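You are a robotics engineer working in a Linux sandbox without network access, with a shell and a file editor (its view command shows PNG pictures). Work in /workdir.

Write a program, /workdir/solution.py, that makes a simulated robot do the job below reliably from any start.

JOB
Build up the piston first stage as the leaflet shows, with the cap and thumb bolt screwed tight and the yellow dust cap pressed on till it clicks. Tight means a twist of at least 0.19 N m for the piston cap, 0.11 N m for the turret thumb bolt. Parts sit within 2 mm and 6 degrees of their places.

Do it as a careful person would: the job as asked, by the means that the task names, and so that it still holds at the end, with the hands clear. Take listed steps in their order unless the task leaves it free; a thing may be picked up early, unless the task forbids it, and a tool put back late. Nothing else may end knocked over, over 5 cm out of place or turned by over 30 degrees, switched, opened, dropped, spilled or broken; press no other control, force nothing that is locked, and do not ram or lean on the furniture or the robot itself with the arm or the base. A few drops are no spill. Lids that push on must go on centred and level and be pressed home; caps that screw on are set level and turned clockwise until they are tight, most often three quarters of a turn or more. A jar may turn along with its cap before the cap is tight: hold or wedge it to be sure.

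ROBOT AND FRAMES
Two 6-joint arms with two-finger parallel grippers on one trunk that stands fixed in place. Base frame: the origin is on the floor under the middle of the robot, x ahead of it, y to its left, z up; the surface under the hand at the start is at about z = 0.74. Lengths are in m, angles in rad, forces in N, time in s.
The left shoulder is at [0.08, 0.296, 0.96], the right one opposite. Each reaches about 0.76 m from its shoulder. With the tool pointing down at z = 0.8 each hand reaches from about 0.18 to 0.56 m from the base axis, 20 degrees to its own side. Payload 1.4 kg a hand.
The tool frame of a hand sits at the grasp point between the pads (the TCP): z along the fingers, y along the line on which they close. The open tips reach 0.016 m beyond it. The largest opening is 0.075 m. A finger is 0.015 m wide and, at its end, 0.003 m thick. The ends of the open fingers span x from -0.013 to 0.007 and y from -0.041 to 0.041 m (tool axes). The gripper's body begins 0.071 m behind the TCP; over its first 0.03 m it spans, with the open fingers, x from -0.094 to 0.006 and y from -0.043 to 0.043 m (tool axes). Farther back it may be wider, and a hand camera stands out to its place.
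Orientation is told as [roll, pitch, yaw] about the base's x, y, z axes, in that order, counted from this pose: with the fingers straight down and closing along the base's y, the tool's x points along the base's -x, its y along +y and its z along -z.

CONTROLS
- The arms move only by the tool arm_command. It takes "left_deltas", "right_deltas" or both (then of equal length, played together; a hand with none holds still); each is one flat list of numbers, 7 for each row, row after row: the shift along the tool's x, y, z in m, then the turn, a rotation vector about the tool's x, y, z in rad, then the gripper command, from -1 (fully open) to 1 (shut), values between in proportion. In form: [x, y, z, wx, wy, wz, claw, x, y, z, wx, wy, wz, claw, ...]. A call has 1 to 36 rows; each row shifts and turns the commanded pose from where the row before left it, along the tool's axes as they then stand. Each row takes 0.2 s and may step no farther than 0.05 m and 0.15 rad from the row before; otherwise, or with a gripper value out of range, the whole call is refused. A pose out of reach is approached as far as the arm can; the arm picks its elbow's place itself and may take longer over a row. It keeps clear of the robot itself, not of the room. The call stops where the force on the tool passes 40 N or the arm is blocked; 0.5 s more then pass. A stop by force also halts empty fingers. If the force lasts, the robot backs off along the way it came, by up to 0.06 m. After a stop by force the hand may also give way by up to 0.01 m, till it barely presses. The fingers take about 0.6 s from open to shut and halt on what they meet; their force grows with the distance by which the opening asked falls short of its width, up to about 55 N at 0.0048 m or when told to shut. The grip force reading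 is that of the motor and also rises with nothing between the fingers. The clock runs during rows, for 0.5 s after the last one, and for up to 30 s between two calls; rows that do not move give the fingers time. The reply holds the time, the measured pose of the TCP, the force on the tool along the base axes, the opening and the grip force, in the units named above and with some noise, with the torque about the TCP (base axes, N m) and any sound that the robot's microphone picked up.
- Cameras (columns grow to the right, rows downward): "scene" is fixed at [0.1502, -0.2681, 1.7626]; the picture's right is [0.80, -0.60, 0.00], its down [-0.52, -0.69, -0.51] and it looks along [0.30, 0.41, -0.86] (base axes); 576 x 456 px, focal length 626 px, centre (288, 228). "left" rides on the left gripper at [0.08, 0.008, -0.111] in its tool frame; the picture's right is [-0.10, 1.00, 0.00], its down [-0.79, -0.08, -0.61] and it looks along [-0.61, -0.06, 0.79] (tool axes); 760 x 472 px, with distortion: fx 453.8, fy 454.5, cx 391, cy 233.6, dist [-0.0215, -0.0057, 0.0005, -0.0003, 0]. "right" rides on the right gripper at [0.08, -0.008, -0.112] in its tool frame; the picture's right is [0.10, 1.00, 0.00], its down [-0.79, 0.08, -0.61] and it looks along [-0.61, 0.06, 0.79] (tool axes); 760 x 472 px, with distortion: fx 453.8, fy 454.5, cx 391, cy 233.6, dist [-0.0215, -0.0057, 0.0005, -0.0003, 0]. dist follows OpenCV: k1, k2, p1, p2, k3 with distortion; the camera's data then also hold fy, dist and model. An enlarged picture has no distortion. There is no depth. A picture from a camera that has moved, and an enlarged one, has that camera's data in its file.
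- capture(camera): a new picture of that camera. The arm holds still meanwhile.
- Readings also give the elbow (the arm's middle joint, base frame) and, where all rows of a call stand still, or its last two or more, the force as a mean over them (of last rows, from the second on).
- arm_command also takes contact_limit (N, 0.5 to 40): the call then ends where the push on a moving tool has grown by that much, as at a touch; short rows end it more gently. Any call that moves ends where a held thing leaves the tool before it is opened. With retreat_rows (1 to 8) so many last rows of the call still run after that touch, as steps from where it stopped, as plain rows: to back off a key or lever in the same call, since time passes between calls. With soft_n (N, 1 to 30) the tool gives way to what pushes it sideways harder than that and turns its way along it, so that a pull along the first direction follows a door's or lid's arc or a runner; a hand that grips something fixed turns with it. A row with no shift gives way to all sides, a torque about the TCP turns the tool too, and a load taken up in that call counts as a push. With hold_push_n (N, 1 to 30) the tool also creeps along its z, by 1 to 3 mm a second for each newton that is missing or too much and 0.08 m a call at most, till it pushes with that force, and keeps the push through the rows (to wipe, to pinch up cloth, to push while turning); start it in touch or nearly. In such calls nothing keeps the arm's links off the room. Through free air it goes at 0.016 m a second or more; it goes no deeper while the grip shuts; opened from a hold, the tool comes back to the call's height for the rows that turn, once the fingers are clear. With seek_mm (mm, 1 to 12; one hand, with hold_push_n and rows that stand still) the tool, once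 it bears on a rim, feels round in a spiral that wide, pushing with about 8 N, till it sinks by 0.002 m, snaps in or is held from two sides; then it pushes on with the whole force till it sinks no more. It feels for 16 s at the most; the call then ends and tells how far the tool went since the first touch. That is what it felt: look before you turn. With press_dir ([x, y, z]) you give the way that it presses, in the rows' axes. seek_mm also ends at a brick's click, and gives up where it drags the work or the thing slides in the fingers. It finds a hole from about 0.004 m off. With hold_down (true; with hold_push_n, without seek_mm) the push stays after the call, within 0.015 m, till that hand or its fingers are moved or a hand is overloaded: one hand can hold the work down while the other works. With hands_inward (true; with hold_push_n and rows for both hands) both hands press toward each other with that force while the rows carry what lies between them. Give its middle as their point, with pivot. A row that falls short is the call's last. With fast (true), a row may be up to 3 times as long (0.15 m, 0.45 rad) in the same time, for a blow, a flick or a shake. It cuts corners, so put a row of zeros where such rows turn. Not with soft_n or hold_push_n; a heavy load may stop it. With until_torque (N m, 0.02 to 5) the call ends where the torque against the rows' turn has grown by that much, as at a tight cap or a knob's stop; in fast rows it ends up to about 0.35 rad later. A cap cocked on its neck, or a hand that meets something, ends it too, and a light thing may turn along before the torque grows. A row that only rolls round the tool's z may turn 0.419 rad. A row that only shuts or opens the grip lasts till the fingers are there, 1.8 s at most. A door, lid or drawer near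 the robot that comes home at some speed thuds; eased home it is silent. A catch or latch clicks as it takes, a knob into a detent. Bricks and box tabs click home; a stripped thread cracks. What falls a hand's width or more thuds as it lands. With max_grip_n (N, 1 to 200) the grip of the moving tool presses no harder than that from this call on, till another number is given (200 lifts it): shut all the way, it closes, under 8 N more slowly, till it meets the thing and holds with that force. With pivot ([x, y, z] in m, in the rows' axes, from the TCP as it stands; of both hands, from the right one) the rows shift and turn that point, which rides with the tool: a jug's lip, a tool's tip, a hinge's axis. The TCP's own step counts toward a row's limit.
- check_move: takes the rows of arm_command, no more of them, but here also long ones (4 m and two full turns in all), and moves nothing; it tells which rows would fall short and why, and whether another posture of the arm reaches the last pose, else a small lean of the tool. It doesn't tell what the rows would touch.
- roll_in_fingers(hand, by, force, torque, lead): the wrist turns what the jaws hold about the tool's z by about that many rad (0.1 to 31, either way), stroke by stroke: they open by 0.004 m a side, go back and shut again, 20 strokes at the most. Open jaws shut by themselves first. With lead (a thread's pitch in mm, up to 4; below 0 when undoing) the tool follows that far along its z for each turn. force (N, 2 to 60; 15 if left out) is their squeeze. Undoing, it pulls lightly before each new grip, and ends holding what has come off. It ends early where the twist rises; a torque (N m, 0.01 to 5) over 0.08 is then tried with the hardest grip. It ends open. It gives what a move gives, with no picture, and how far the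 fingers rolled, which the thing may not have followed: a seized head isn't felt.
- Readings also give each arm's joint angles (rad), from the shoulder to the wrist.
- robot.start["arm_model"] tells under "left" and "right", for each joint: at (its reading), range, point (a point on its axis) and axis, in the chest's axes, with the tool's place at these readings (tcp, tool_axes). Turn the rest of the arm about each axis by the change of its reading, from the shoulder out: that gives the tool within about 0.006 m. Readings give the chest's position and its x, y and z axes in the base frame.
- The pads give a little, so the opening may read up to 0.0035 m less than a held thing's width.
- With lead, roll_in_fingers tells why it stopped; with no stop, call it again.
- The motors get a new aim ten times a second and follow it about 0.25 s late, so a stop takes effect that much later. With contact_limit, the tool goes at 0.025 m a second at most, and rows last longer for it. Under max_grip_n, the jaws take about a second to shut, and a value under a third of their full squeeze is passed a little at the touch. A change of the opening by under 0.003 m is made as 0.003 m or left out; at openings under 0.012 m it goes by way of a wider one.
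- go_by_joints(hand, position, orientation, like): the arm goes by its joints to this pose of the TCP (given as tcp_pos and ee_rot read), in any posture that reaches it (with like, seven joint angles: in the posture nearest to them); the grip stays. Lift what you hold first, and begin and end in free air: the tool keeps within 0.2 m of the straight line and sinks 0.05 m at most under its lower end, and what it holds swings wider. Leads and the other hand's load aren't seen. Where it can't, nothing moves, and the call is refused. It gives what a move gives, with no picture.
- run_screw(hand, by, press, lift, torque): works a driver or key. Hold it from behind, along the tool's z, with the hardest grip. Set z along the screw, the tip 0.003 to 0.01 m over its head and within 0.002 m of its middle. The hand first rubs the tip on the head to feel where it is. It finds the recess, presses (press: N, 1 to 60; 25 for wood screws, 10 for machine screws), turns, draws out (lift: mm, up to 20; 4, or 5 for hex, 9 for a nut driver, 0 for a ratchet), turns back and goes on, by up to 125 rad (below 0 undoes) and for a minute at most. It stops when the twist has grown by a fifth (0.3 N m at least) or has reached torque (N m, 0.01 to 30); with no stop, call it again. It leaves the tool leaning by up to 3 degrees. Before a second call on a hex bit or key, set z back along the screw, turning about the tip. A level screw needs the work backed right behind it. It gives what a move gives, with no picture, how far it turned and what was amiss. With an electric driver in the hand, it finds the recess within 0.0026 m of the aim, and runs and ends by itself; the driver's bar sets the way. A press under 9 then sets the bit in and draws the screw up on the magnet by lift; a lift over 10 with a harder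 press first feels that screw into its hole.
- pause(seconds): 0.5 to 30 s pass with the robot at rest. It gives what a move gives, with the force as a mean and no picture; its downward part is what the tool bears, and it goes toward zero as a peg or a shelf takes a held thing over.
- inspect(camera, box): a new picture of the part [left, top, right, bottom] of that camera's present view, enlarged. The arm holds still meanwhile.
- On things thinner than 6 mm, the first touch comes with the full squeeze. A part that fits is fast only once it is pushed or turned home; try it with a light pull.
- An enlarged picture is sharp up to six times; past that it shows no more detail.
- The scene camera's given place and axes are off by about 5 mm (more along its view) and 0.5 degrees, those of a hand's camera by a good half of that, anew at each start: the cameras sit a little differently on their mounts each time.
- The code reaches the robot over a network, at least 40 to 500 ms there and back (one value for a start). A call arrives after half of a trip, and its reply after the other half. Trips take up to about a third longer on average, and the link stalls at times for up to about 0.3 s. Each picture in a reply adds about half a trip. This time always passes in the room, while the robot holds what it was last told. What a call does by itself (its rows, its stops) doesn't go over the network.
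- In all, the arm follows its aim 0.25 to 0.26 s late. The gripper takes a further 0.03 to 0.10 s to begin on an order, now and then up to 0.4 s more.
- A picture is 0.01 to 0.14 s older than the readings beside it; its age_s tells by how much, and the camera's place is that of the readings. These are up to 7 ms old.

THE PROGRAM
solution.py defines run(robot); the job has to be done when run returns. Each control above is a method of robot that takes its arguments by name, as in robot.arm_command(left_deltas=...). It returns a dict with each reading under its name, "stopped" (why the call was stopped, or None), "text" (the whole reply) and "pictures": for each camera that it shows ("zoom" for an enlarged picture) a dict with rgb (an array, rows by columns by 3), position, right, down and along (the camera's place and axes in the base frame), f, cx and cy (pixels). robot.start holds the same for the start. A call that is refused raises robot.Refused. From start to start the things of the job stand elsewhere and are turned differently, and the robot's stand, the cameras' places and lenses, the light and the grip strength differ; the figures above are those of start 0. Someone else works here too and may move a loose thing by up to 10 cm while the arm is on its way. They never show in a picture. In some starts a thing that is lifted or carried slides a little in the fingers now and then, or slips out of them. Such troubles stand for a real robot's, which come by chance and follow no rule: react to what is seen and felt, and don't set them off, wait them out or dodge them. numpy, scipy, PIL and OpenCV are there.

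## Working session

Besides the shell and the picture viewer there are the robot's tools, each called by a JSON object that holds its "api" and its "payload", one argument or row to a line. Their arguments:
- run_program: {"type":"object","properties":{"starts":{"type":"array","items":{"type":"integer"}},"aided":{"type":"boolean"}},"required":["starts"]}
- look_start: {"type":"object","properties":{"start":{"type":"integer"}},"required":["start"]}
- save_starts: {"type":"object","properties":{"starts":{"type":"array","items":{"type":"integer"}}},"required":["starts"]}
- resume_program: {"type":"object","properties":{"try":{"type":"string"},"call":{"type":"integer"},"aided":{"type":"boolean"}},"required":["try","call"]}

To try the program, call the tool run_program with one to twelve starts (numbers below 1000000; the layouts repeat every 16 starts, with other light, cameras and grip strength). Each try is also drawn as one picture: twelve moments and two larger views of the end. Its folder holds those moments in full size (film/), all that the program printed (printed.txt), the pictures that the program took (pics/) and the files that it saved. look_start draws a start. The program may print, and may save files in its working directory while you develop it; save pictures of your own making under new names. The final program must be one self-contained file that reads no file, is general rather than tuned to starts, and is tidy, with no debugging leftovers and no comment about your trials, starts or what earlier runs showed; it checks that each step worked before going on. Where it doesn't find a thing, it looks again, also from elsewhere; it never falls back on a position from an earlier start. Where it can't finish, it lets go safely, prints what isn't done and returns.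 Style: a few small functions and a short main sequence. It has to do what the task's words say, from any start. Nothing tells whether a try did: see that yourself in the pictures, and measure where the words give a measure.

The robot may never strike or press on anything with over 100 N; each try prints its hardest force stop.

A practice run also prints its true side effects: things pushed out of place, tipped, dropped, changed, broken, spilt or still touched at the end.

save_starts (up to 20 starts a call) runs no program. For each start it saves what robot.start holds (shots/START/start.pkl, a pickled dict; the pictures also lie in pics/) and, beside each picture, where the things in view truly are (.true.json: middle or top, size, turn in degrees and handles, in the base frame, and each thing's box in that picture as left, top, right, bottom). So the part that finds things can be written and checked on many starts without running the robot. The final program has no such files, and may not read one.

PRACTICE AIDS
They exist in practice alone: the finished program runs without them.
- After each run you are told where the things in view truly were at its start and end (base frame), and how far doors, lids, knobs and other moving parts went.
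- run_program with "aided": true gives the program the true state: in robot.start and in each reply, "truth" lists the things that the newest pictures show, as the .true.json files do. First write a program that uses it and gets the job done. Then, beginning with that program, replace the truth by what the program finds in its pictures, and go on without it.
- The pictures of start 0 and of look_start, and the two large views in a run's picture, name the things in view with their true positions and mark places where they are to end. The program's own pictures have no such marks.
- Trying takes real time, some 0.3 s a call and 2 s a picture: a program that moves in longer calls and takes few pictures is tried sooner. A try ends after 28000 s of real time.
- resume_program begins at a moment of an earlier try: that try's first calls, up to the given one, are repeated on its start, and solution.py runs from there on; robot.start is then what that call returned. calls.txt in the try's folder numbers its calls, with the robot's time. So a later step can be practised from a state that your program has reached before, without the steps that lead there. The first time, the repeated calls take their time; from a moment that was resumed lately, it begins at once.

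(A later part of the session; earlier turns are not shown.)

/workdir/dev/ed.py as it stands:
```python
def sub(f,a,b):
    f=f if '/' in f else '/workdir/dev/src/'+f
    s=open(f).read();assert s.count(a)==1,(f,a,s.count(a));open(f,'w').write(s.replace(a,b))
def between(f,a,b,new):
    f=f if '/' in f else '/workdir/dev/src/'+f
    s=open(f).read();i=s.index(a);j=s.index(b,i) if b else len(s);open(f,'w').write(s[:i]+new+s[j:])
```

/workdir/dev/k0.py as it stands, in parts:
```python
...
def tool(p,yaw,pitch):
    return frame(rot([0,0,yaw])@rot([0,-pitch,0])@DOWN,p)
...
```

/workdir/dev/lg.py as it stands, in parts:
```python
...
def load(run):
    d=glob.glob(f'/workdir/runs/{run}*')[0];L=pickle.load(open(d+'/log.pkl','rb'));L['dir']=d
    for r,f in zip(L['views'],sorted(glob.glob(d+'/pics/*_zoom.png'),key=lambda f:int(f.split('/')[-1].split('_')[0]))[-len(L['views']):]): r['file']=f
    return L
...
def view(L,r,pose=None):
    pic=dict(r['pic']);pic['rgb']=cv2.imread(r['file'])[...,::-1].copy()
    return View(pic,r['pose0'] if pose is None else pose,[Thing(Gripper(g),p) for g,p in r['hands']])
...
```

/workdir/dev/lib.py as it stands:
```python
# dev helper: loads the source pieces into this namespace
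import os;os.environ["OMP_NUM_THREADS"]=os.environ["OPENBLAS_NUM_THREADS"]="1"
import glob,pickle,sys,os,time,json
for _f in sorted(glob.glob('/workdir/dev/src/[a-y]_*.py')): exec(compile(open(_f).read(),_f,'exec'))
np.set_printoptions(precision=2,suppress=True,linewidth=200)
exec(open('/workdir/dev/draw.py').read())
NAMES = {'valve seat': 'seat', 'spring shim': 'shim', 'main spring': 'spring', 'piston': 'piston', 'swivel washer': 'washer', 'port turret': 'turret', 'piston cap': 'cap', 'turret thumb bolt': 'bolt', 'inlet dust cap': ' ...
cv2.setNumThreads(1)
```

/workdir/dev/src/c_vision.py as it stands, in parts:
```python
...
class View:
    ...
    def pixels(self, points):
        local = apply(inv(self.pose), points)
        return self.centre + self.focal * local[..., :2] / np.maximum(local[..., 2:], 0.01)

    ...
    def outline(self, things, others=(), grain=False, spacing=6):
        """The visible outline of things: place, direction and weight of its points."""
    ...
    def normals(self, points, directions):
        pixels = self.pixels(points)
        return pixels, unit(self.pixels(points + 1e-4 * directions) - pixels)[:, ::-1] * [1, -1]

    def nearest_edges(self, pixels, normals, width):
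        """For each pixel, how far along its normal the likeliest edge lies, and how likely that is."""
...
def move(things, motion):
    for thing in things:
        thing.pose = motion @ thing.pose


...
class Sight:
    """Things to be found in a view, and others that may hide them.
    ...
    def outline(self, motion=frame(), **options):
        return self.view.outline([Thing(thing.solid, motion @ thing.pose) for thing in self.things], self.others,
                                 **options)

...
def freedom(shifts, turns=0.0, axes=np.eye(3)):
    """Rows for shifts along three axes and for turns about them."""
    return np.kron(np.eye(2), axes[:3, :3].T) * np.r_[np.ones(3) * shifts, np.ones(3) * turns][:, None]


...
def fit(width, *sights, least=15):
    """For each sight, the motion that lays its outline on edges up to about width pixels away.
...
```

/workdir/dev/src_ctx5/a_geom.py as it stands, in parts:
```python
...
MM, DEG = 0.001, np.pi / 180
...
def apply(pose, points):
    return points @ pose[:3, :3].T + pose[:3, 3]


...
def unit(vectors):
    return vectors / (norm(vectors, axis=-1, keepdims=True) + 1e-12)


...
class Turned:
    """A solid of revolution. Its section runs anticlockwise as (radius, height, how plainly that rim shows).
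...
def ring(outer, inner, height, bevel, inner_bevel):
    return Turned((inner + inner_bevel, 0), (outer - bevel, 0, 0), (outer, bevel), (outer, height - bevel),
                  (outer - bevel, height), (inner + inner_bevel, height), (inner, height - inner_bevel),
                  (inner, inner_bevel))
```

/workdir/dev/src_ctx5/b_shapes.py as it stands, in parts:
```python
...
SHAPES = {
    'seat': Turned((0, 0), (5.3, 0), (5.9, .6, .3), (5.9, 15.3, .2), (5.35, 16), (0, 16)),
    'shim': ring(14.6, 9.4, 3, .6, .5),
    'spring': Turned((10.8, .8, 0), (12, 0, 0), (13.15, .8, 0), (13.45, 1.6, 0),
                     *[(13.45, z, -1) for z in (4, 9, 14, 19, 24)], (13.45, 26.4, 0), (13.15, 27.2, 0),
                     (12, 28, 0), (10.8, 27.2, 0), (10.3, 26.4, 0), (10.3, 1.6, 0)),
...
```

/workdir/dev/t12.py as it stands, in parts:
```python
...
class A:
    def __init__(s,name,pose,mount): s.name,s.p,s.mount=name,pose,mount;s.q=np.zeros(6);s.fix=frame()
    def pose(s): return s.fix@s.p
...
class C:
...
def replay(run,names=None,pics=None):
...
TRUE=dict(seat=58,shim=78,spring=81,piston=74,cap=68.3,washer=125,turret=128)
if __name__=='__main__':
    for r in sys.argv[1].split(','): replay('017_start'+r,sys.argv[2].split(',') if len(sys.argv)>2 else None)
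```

View /workdir/m.png

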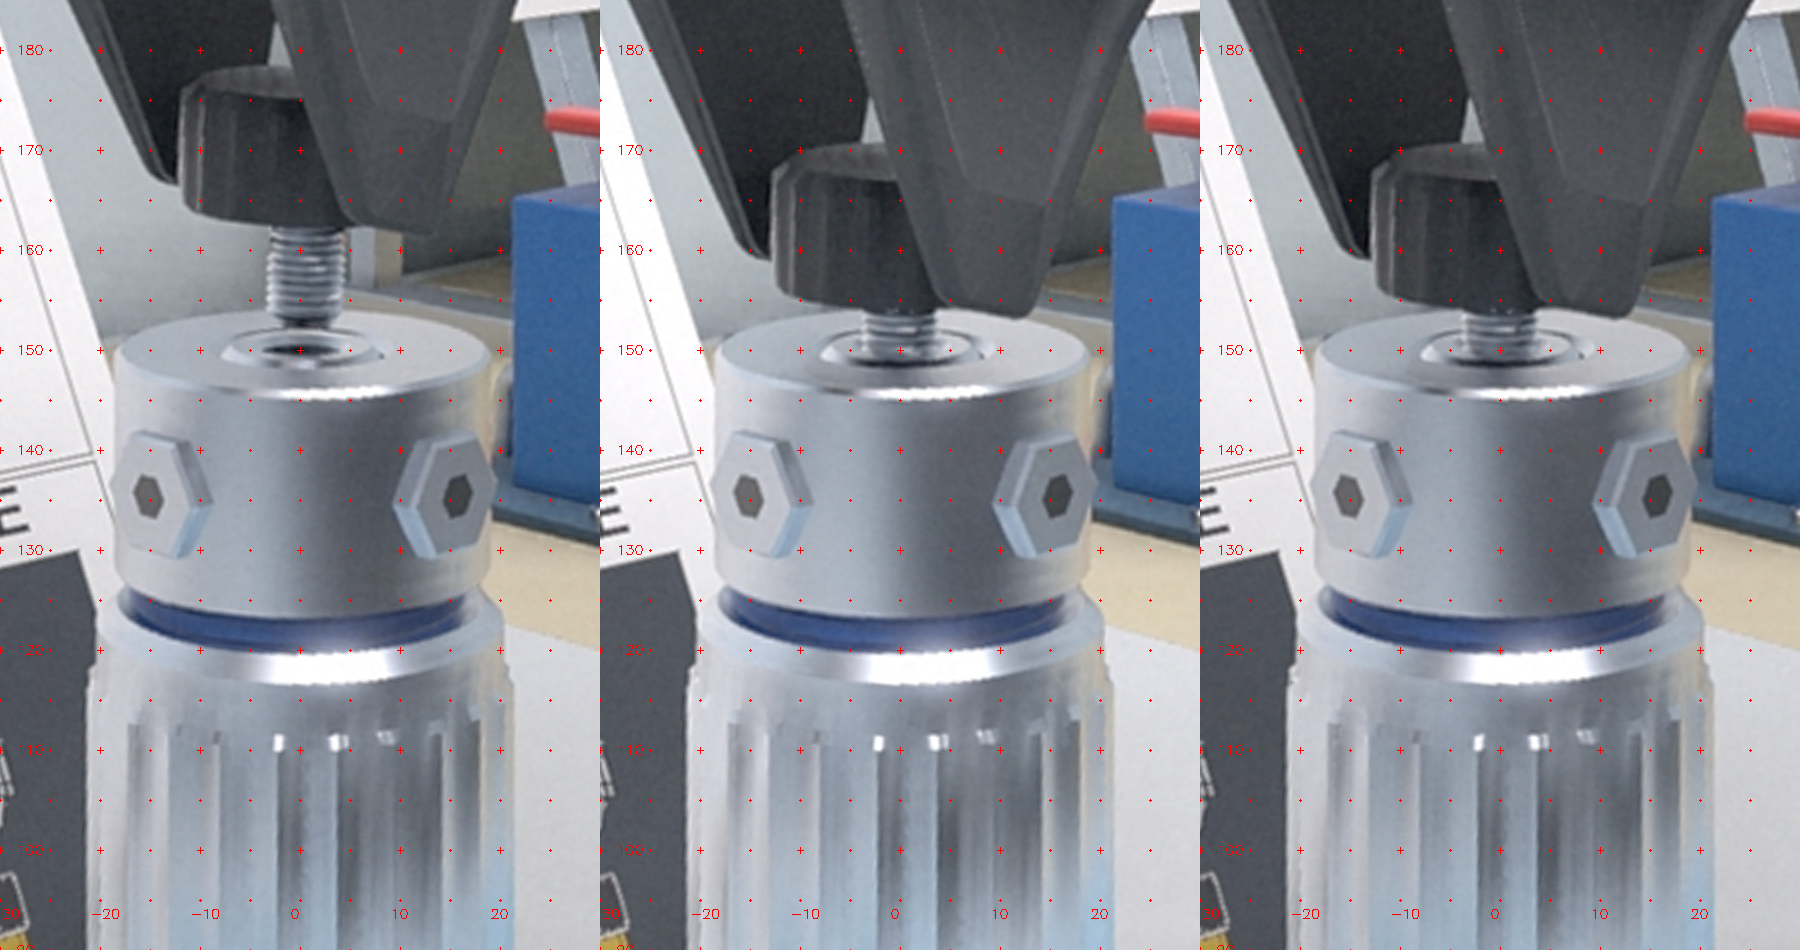

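```bash
cd /workdir/dev; python3 - <<'E'
from ed import *
between('b_shapes.py',"    'bolt':","    'dust':","""    'bolt': Turned((0, 0), (3.2, 0, .5), (3.9, .8, .5), (3.9, 12.7, .3), (12.1, 12.7, .3), (12.6, 13.3, .3),
                   (12.6, 23.5, 0), (11.3, 25), (0, 25)),
""")
E
cat > ba4.py <<'E'
# shape adjustment on two-view watch data
from t12 import *
import io,contextlib
def rebuild(s,c): Turned.__init__(s,*[(max(r,0)/MM if r0>0 else 0,z/MM,w) for (r,z),(r0,_),w in zip(c,s.corners,s.weights)])
def adjust(data,s,width,fixed,prior=.25):
    N=2*len(s.corners);H=np.eye(N)/(prior*MM)**2;b=np.zeros(N);stats={};scores=[]
    for k,a in fixed: H[2*k+a,2*k+a]*=1e8
    for d in data:
        own,side,held,stack=d;tool=min(own.hands,key=lambda h:norm((h.pose-own.pose)[:3,3]))
        L,Hd,Sd=(np.kron(a[:,None],r) for a,r in zip((X,Y,Z),(freedom(.003,[.01,.03,.01],tool.pose),freedom(.002,.005),freedom(.002,.005))))
        sights=[Sight(own,[held],stack,L),Sight(own,stack,[held],-Hd),Sight(side,[held],stack,L+Hd-Sd),Sight(side,stack,[held],-Sd)]
        m,sc=fit(max(width,2.5),*sights);scores.append((sc[0],sc[2]));move([held],m[0]);move([held,own,tool],inv(m[1]));move([side],inv(m[3]))
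        JP,JS,EE,WW=[],[],[],[]
        for sg in sights:
          for t in sg.things:
            v=sg.view;rows=v.outline([t],[x for x in sg.things if x is not t]+sg.others)
            if len(rows)<3: continue
            P=rows[:,:3];uv,n=v.normals(P,rows[:,3:6]);e,l=v.nearest_edges(uv,n,width)
            S=np.stack([((v.pixels(P+1e-5*a)-uv)*n).sum(1)*1e5 for a in(X,Y,Z)],1);Js=np.zeros((len(P),N))
            if t.solid is s:
                loc=apply(inv(t.pose),P);Sl=S@t.pose[:3,:3];I=np.arange(len(P))
                rz=np.c_[np.hypot(loc[:,0],loc[:,1]),loc[:,2]];sr=(Sl*unit(loc*[1,1,0])).sum(1)
                c=s.corners;dd=np.roll(c,-1,0)-c;u=np.clip(((rz[:,None]-c)*dd).sum(2)/(dd*dd).sum(1),0,1)
                k=norm(rz[:,None]-c-u[...,None]*dd,axis=2).argmin(1);u=u[I,k];k1=(k+1)%len(c)
                for kk,w in((k,1-u),(k1,u)): Js[I,2*kk]+=sr*w;Js[I,2*kk+1]+=Sl[:,2]*w
                for a,b_,uu,ll,ww in zip(k,k1,u,l,rows[:,6]): stats.setdefault((int(a if uu<.999 else b_),'s' if .001<uu<.999 else 'c'),[]).append(ll)
            JP.append(np.c_[S,np.cross(P-held.pose[:3,3],S)]@sg.freedom.T);JS.append(Js);EE.append(e);WW.append(l*np.maximum(rows[:,6],.3)/(2*max(width,1.5))**2)
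        Jp,Js,e,W=np.vstack(JP),np.vstack(JS),np.concatenate(EE),np.concatenate(WW)
        A=Jp.T@(W[:,None]*Jp)+np.eye(18);C=Jp.T@(W[:,None]*Js)
        H+=Js.T@(W[:,None]*Js)-C.T@np.linalg.solve(A,C);b+=Js.T@(W*e)-C.T@np.linalg.solve(A,Jp.T@(W*e))
    rebuild(s,s.corners+np.linalg.solve(H,b).reshape(-1,2));return stats,np.array(scores)
if __name__=='__main__':
  for name in sys.argv[1].split(','):
    data=[]
    for r in sys.argv[2].split(','):
        with contextlib.redirect_stdout(io.StringIO()): out=replay('017_start'+r,[name])
        out=[o for o in out if o[6]>.36];out=out[::max(1,len(out)//4)][:4]
        data+=[o[2:6] for o in out]
    s=SHAPES[name];c0=s.corners.copy();fixed=[(k,1) for k,(r,z) in enumerate(c0) if z<1e-5 or z>s.height-1e-5]
    for w in (3,2.5,2,1.5,1.5,1.2):
        st,sc=adjust(data,s,w,fixed);print(name,len(data),sc.mean(0)*100)
    for k,(a,b) in enumerate(zip(c0,s.corners)): print(k,a*1000,b*1000,'w',s.weights[k],[(t,len(st[k,t]),'%.2f'%np.mean(st[k,t])) for t in 'cs' if (k,t) in st])
    del data
E
(python3 ba4.py bolt,cap,turret,washer 39,43,45,37 > /tmp/a.txt 2>&1 &  python3 ba4.py seat,spring,dust 39,43,45,37,35,47,42,32,33,38 > /tmp/b.txt 2>&1; wait); cat /tmp/a.txt /tmp/b.txt
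```

```text
bolt 8 [56.79 46.65]
bolt 8 [58.59 48.12]
bolt 8 [59.93 48.91]
bolt 8 [60.23 49.54]
bolt 8 [60.29 49.99]
bolt 8 [59.89 49.87]
0 [0. 0.] [0. 0.] w 1.0 []
1 [3.2 0. ] [2.88 0.  ] w 0.5 [('c', 46, '0.28')]
2 [3.9 0.8] [3.54 0.85] w 0.5 [('c', 82, '0.31'), ('s', 83, '0.28')]
3 [ 3.9 12.7] [ 3.71 12.7 ] w 0.3 []
4 [12.1 12.7] [12.16 12.58] w 0.3 [('c', 101, '0.73')]
5 [12.6 13.3] [12.43 12.74] w 0.3 [('c', 262, '0.67'), ('s', 125, '0.54')]
6 [12.6 23.5] [12.58 23.45] w 0.0 [('c', 56, '0.72'), ('s', 24, '0.56')]
7 [11.3 25. ] [11.34 25.  ] w 1.0 [('c', 451, '0.56')]
8 [ 0. 25.] [ 0. 25.] w 1.0 []
cap 15 [64.53 61.16]
cap 15 [67.31 62.41]
cap 15 [67.68 62.76]
cap 15 [68.13 62.9 ]
cap 15 [68.52 63.48]
cap 15 [68.71 63.71]
0 [17.5  0. ] [17.51  0.  ] w 1.0 [('c', 244, '0.70')]
1 [20.1  0. ] [19.9  0. ] w 1.0 [('c', 702, '0.67')]
2 [20.4  0.3] [20.38  0.09] w 1.0 [('c', 986, '0.62'), ('s', 488, '0.64')]
3 [20.45 16.  ] [20.59 15.91] w 0.0 [('s', 60, '0.62')]
4 [21.4 17.5] [21.48 17.43] w 0.0 [('c', 48, '0.62'), ('s', 773, '0.67')]
5 [21.4 49.5] [21.61 48.92] w 0.0 [('c', 40, '0.46'), ('s', 45, '0.52')]
6 [20.4 51. ] [20.4  50.76] w 0.0 [('s', 92, '0.57')]
7 [20.4 55. ] [20.38 54.83] w 1.0 [('c', 603, '0.63'), ('s', 40, '0.59')]
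8 [18. 57.] [18.33 56.82] w 0.5 [('c', 410, '0.58')]
9 [ 7.95 57.  ] [ 7.61 57.02] w 0.2 [('c', 25, '0.54'), ('s', 356, '0.75')]
10 [ 7.95 81.5 ] [ 7.74 81.69] w 1.0 [('c', 192, '0.84')]
11 [ 7.3 82. ] [ 6.99 82.  ] w 1.0 [('c', 60, '0.83')]
12 [ 4.5 82. ] [ 4.5 82. ] w 1.0 []
13 [ 4.5 70. ] [ 4.5 70. ] w 0.0 []
14 [ 0. 70.] [ 0. 70.] w 1.0 []
15 [ 0. 51.] [ 0. 51.] w 1.0 []
16 [17. 51.] [17. 51.] w 0.0 []
17 [17.   0.5] [17.   0.5] w 0.0 []
turret 8 [59.75 40.15]
turret 8 [65.15 44.26]
turret 8 [66.02 45.71]
turret 8 [66.31 47.31]
turret 8 [66.69 48.63]
turret 8 [66.83 49.53]
0 [9.05 0.  ] [ 9.05 -0.  ] w 1.0 []
1 [17.7  0. ] [17.81 -0.  ] w 0.0 [('c', 144, '0.53')]
2 [18.5  0.8] [19.02  0.48] w 1.0 [('c', 501, '0.64'), ('s', 357, '0.53')]
3 [18.5 21.2] [18.77 21.23] w 1.0 [('c', 450, '0.39')]
4 [17.7 22. ] [18.33 22.  ] w 1.0 [('c', 774, '0.62')]
5 [ 9.05 22.  ] [ 9.21 22.  ] w 1.0 [('c', 292, '0.71')]
6 [ 8.25 21.2 ] [ 8.44 20.87] w 1.0 [('c', 164, '0.60')]
7 [8.25 0.8 ] [8.25 0.8 ] w 1.0 []
washer 12 [61.4  47.86]
washer 12 [63.2  49.41]
washer 12 [64.05 50.42]
washer 12 [64.64 50.87]
washer 12 [65.04 51.67]
washer 12 [65.35 51.95]
0 [8.9 0. ] [9.26 0.  ] w 1.0 [('c', 47, '0.70')]
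1 [16.5  0. ] [16.17  0.  ] w 0.0 [('c', 173, '0.75')]
2 [17.   0.5] [16.63  0.23] w 1.0 [('c', 536, '0.75'), ('s', 44, '0.49')]
3 [17.   2.5] [16.93  2.3 ] w 1.0 [('c', 681, '0.46')]
4 [16.5  3. ] [16.25  3.  ] w 1.0 [('c', 1084, '0.54')]
5 [8.9 3. ] [8.94 3.  ] w 1.0 [('c', 471, '0.48')]
6 [8.3 2.4] [8.74 2.85] w 1.0 [('c', 361, '0.39')]
7 [8.3 0.6] [8.53 0.54] w 1.0 [('c', 166, '0.71')]
seat 24 [57.98 59.25]
seat 24 [57.69 59.13]
seat 24 [57.55 59.08]
seat 24 [58.21 58.78]
seat 24 [58.45 58.61]
seat 24 [58.68 58.31]
0 [0. 0.] [0. 0.] w 1.0 []
1 [5.3 0. ] [5.13 0.  ] w 1.0 [('c', 227, '0.66')]
2 [5.9 0.6] [6.  0.8] w 0.3 [('c', 425, '0.51'), ('s', 454, '0.61')]
3 [ 5.9 15.3] [ 5.51 15.94] w 0.2 [('c', 500, '0.49')]
4 [ 5.35 16.  ] [ 5.33 16.  ] w 1.0 [('c', 587, '0.53')]
5 [ 0. 16.] [ 0. 16.] w 1.0 []
spring 16 [51.76 40.74]
spring 16 [52.48 40.87]
spring 16 [53.37 41.29]
spring 16 [54.61 42.16]
spring 16 [54.72 42.08]
spring 16 [54.81 42.45]
0 [10.8  0.8] [10.8  0.8] w 0.0 []
1 [12.  0.] [11.48  0.  ] w 0.0 [('c', 249, '0.53')]
2 [13.15  0.8 ] [13.09  0.91] w 0.0 [('c', 219, '0.49')]
3 [13.45  1.6 ] [13.54  1.8 ] w 0.0 [('c', 208, '0.63'), ('s', 64, '0.51')]
4 [13.45  4.  ] [13.46  4.01] w -1.0 [('s', 120, '0.41')]
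5 [13.45  9.  ] [13.54  9.  ] w -1.0 [('c', 5, '0.17'), ('s', 104, '0.26')]
6 [13.45 14.  ] [13.43 14.  ] w -1.0 [('s', 100, '0.42')]
7 [13.45 19.  ] [13.4 19. ] w -1.0 [('s', 95, '0.42')]
8 [13.45 24.  ] [13.44 24.  ] w -1.0 [('s', 45, '0.54')]
9 [13.45 26.4 ] [13.46 26.35] w 0.0 [('c', 35, '0.67')]
10 [13.15 27.2 ] [13.34 27.02] w 0.0 [('c', 211, '0.52')]
11 [12. 28.] [12.21 28.  ] w 0.0 [('c', 494, '0.52')]
12 [10.8 27.2] [10.96 27.07] w 0.0 [('c', 79, '0.50')]
13 [10.3 26.4] [10.51 26.32] w 0.0 [('c', 108, '0.50')]
14 [10.3  1.6] [9.97 1.45] w 0.0 [('c', 42, '0.38')]
dust 12 [56.43 58.59]
dust 12 [57.74 59.14]
dust 12 [58.94 60.18]
dust 12 [59.65 60.71]
dust 12 [60.08 61.18]
dust 12 [60.15 61.17]
0 [11.8  0. ] [11.77 -0.  ] w 1.0 [('c', 199, '0.63')]
1 [14.2  0. ] [14.11 -0.  ] w 1.0 [('c', 533, '0.61'), ('s', 217, '0.57')]
2 [14.2 15.5] [14.53 15.41] w 0.5 [('c', 386, '0.40')]
3 [14.2 16.8] [14.25 16.37] w 1.0 [('c', 261, '0.42'), ('s', 24, '0.75')]
4 [14.2 18.7] [14.27 18.42] w 1.0 [('c', 539, '0.57'), ('s', 32, '0.82')]
5 [12.9 20. ] [12.81 20.  ] w 1.0 [('c', 745, '0.68')]
6 [ 0. 20.] [ 0. 20.] w 1.0 []
7 [ 0. 16.] [ 0. 16.] w 1.0 []
8 [11.8 16. ] [11.8 16. ] w 0.0 []
```

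```bash
cd /workdir/dev; python3 - <<'E'
from ed import *
between('b_shapes.py',"    'bolt':","    'dust':","""    'bolt': Turned((0, 0), (2.9, 0, .3), (3.65, .85, .3), (3.7, 12.6, .3), (12.15, 12.6, .3), (12.5, 12.9, .3),
                   (12.55, 23.45, 0), (11.35, 25), (0, 25)),
""")
between('b_shapes.py',"    'cap':","    'bolt':","""    'cap': Turned((17.5, 0), (20, 0), (20.4, .2), (20.55, 16, 0), (21.5, 17.4, 0), (21.55, 49, 0), (20.4, 50.8, 0),
                  (20.4, 54.85), (18.3, 56.9, .5), (7.7, 57, .2), (7.75, 81.5), (7.05, 82), (4.5, 82), (4.5, 70, 0),
                  (0, 70), (0, 51), (17, 51, 0), (17, .5, 0)),
    'washer': ring(16.85, 8.5, 3, .55, .45),
    'turret': ring(18.9, 8.4, 22, .65, .85),
""")
sub('b_shapes.py',"(10.8, .8, 0), (12, 0, 0), (13.15, .8, 0)","(10.8, .8, 0), (11.7, 0, 0), (13.1, .85, 0)")
sub('b_shapes.py',"ring(14.6, 9.4","ring(14.55, 9.4")
E
(python3 t12.py 43,45 > /tmp/a.txt &  python3 t12.py 37,35,47,42,32 > /tmp/b.txt; wait); cat /tmp/a.txt /tmp/b.txt | sed 's/old.*//' | tr -s ' ' | sed 's/\[ /[/g;s/ \]/]/g' > /tmp/c.txt; wc -l /tmp/c.txt; python3 - <<'E'
import re,numpy as np,collections
rows=[]
for l in open('/tmp/c.txt'):
    m=re.match(r'(\d+) (\d+) (\w+) xyz \[(.*?)\] tilt \[(.*?)\] load \[(.*?)\] (\S+) (\S+) herr \[(.*?)\] sc (\S+)',l)
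    if not m: print(l.strip());continue
    f=lambda s:np.array(s.split(),float)
    rows.append((m[1],int(m[2]),m[3],f(m[4]),f(m[6]),float(m[7]),f(m[9]),float(m[10])))
g=collections.OrderedDict()
for r in rows: g.setdefault((r[0],r[2]),[]).append(r)
np.set_printoptions(precision=1,suppress=True,linewidth=200)
for k,v in g.items():
    print(k,len(v),'load sd',np.std([r[4] for r in v],0),'lean ptp %.1f'%np.ptp([r[5] for r in v]),'herr sd',np.std([r[6] for r in v],0),'sc',' '.join('%d'%(100*r[7]) for r in v))
E
```

```text
189 /tmp/c.txt
('43', 'seat') 12 load sd [0.2 0.  0.2] lean ptp 0.7 herr sd [0.3 0.5 0.4] sc 62 56 56 57 56 52 57 56 62 59 56 50
('43', 'spring') 7 load sd [0.5 0.3 0.2] lean ptp 1.1 herr sd [0.3 0.4 0.3] sc 45 49 45 36 40 38 37
('43', 'piston') 7 load sd [0.3 0.5 0.5] lean ptp 1.2 herr sd [0.4 0.4 0.4] sc 40 38 39 48 52 48 54
('43', 'cap') 5 load sd [0.1 0.  0.1] lean ptp 0.3 herr sd [0.2 0.2 0.5] sc 73 74 72 64 66
('43', 'washer') 8 load sd [0.8 0.  0.8] lean ptp 0.8 herr sd [0.2 0.3 0.3] sc 56 50 53 59 52 53 59 51
('43', 'turret') 5 load sd [0.1 0.  0.1] lean ptp 0.8 herr sd [0.5 0.8 0.3] sc 61 56 57 56 59
('43', 'bolt') 15 load sd [0.4 0.1 0.7] lean ptp 1.5 herr sd [0.2 0.5 0.4] sc 43 46 49 47 51 49 51 52 50 48 49 53 53 42 43
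('45', 'seat') 6 load sd [0.2 0.  0.2] lean ptp 0.1 herr sd [0.2 0.3 0.1] sc 62 50 53 47 49 52
('45', 'shim') 4 load sd [0.1 0.  0.1] lean ptp 0.7 herr sd [0.2 0.4 0.3] sc 54 54 50 51
('45', 'spring') 8 load sd [0.1 0.1 0.4] lean ptp 0.8 herr sd [0.3 0.4 0.1] sc 45 46 43 45 45 45 46 48
('45', 'piston') 8 load sd [0.1 0.  0.1] lean ptp 0.4 herr sd [0.7 0.6 0.1] sc 60 59 57 60 59 57 57 61
('45', 'cap') 3 load sd [0.2 0.  0.2] lean ptp 0.5 herr sd [0.4 0.3 0. ] sc 62 56 61
('37', 'seat') 5 load sd [0.1 0.  0.1] lean ptp 0.4 herr sd [0.2 0.3 0.2] sc 62 61 62 52 51
('37', 'shim') 5 load sd [0.2 0.  0.1] lean ptp 0.9 herr sd [0.2 0.3 0.1] sc 57 55 54 53 56
('37', 'spring') 4 load sd [0.1 0.  0.2] lean ptp 0.3 herr sd [0.  0.1 0.1] sc 47 50 56 59
('37', 'piston') 5 load sd [0.  0.1 0.1] lean ptp 0.3 herr sd [0.3 0.5 0.2] sc 61 59 61 64 63
('37', 'cap') 4 load sd [0.1 0.1 0.2] lean ptp 0.1 herr sd [0.2 0.1 0.2] sc 63 59 56 63
('37', 'washer') 19 load sd [0.1 0.  0.1] lean ptp 0.3 herr sd [0.3 0.5 0.4] sc 56 56 59 57 55 56 55 55 60 56 56 57 56 55 54 57 56 56 55
('35', 'seat') 6 load sd [0.2 0.  0.2] lean ptp 0.4 herr sd [0.4 0.4 0.2] sc 56 64 60 61 43 33
('35', 'shim') 16 load sd [0.1 0.  0.1] lean ptp 8.8 herr sd [0.4 0.4 0.5] sc 45 46 46 45 43 49 51 46 48 45 47 52 48 53 55 55
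('47', 'seat') 7 load sd [0.2 0.  0.4] lean ptp 0.1 herr sd [0.2 0.2 0.2] sc 66 66 71 62 60 35 38
('47', 'shim') 18 load sd [0.  0.  0.1] lean ptp 6.0 herr sd [0.3 0.3 0.3] sc 51 51 52 51 51 51 51 50 51 50 50 49 52 42 46 50 53 51
('32', 'dust') 12 load sd [0.  0.  0.1] lean ptp 0.2 herr sd [0.5 0.6 0.3] sc 60 56 61 60 57 61 61 61 61 60 61 62
```

```bash
cd /workdir/dev; cat > t15.py <<'E'
from lg import *
import collections
S=collections.defaultdict(list)
for d in sorted(glob.glob('/workdir/runs/01[57]_start*')):
    try: L=load(d.split('/')[-1])
    except Exception: continue
    done=set()
    for r in L['views']:
        fs=[f for f in r['fits'] if f.get('final')]
        if not fs or fs[-1]['score']<.3: continue
        n,pose=fs[-1]['things'][0]
        if n in done: continue
        done.add(n);v=view(L,r);m=cv2.fillConvexPoly(np.zeros(v.size[::-1],np.uint8),cv2.convexHull(v.pixels(apply(pose,SHAPES[n].rims)).astype(np.int32)),1)
        hsv=cv2.cvtColor(cv2.GaussianBlur(v.rgb,(0,0),2),cv2.COLOR_RGB2HSV).astype(float);bg=np.median(hsv[m==0],0);p=hsv[m>0]
        viv=p[:,1]>140
        S[n].append('%s bg %s vivid %.2f hue %s V/bg %s S %s'%(d[-2:],bg.astype(int),viv.mean(),np.percentile((p[viv,0]+10)%180,[20,80]).astype(int)-10 if viv.mean()>.05 else '',np.percentile(p[:,2],[15,50,85])/bg[2],np.percentile(p[:,1],[50,85]).astype(int)))
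for n,l in S.items():
    print(n);[print('  ',x) for x in l[:7]]
E
python3 t15.py
```

```text
dust
   32 bg [ 90  15 163] vivid 0.88 hue [23 26] V/bg [0.5  0.74 1.19] S [190 203]
   33 bg [101  39 140] vivid 0.90 hue [24 26] V/bg [0.43 0.6  1.27] S [191 203]
   38 bg [101  68 144] vivid 1.00 hue [24 25] V/bg [1.47 1.6  1.65] S [167 182]
   39 bg [103  58 153] vivid 0.97 hue [24 25] V/bg [1.14 1.37 1.46] S [184 192]
seat
   35 bg [ 12  10 171] vivid 0.00 hue  V/bg [0.8  0.89 1.06] S [15 23]
   36 bg [ 92  42 108] vivid 0.00 hue  V/bg [0.87 1.   1.26] S [20 29]
   37 bg [101  80 170] vivid 0.00 hue  V/bg [0.88 1.19 1.32] S [28 45]
   39 bg [108  19 159] vivid 0.00 hue  V/bg [0.89 1.09 1.51] S [15 19]
   40 bg [101  68 181] vivid 0.00 hue  V/bg [0.83 0.99 1.14] S [20 31]
   43 bg [ 16  15 166] vivid 0.00 hue  V/bg [0.67 0.75 0.92] S [ 9 15]
   45 bg [100  54 158] vivid 0.00 hue  V/bg [0.99 1.37 1.44] S [16 28]
shim
   35 bg [101  60 157] vivid 0.55 hue [0 1] V/bg [0.55 0.7  1.05] S [157 167]
   36 bg [ 93  40 103] vivid 0.58 hue [1 2] V/bg [0.53 0.71 1.03] S [179 192]
   37 bg [101  81 156] vivid 0.56 hue [0 0] V/bg [0.69 0.85 1.06] S [172 182]
   39 bg [103  70 155] vivid 0.56 hue [-1  0] V/bg [0.44 0.57 0.82] S [158 171]
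   43 bg [100  45 144] vivid 0.25 hue [1 1] V/bg [0.64 0.94 1.06] S [ 55 168]
   45 bg [101  82 150] vivid 0.56 hue [0 0] V/bg [0.69 0.87 1.07] S [170 181]
   47 bg [102  61 130] vivid 0.56 hue [0 0] V/bg [0.49 0.68 1.08] S [169 188]
spring
   37 bg [101  77 135] vivid 0.00 hue  V/bg [0.52 0.7  0.93] S [63 82]
   39 bg [113  10 164] vivid 0.00 hue  V/bg [0.49 0.71 0.95] S [35 64]
   43 bg [ 99  44 141] vivid 0.00 hue  V/bg [0.43 0.64 0.84] S [24 48]
   45 bg [100  80 163] vivid 0.00 hue  V/bg [0.55 0.74 0.99] S [51 73]
piston
   37 bg [101  51 146] vivid 0.06 hue [20 22] V/bg [0.56 1.25 1.69] S [130 139]
   39 bg [113  11 181] vivid 0.09 hue [20 21] V/bg [0.54 0.79 0.88] S [134 140]
   43 bg [ 15  19 147] vivid 0.47 hue [19 20] V/bg [0.44 0.71 0.9 ] S [132 154]
   45 bg [101  73 141] vivid 0.05 hue  V/bg [0.55 1.35 1.56] S [132 138]
cap
   37 bg [102  43  54] vivid 0.00 hue  V/bg [1.59 2.33 2.93] S [47 81]
   39 bg [103  67 156] vivid 0.00 hue  V/bg [0.71 0.97 1.55] S [38 67]
   43 bg [ 17  10 168] vivid 0.00 hue  V/bg [0.57 0.82 1.02] S [14 26]
   45 bg [102  28 150] vivid 0.00 hue  V/bg [0.79 1.03 1.38] S [46 60]
washer
   37 bg [101  81 145] vivid 0.78 hue [110 110] V/bg [0.77 1.08 1.14] S [189 195]
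   39 bg [102  81 151] vivid 0.78 hue [110 110] V/bg [0.79 1.1  1.19] S [193 198]
   43 bg [ 95  39 167] vivid 0.76 hue [110 110] V/bg [0.59 0.95 1.01] S [162 170]
   45 bg [101  81 142] vivid 0.79 hue [110 110] V/bg [0.78 1.09 1.24] S [184 189]
turret
   39 bg [103  82 140] vivid 0.00 hue  V/bg [0.82 1.05 1.21] S [54 96]
   43 bg [ 92  34 158] vivid 0.00 hue  V/bg [0.61 0.91 1.3 ] S [56 66]
bolt
   39 bg [102  77 157] vivid 0.00 hue  V/bg [0.26 0.32 0.33] S [49 87]
   43 bg [ 96  40 166] vivid 0.00 hue  V/bg [0.19 0.29 0.37] S [ 9 30]
```

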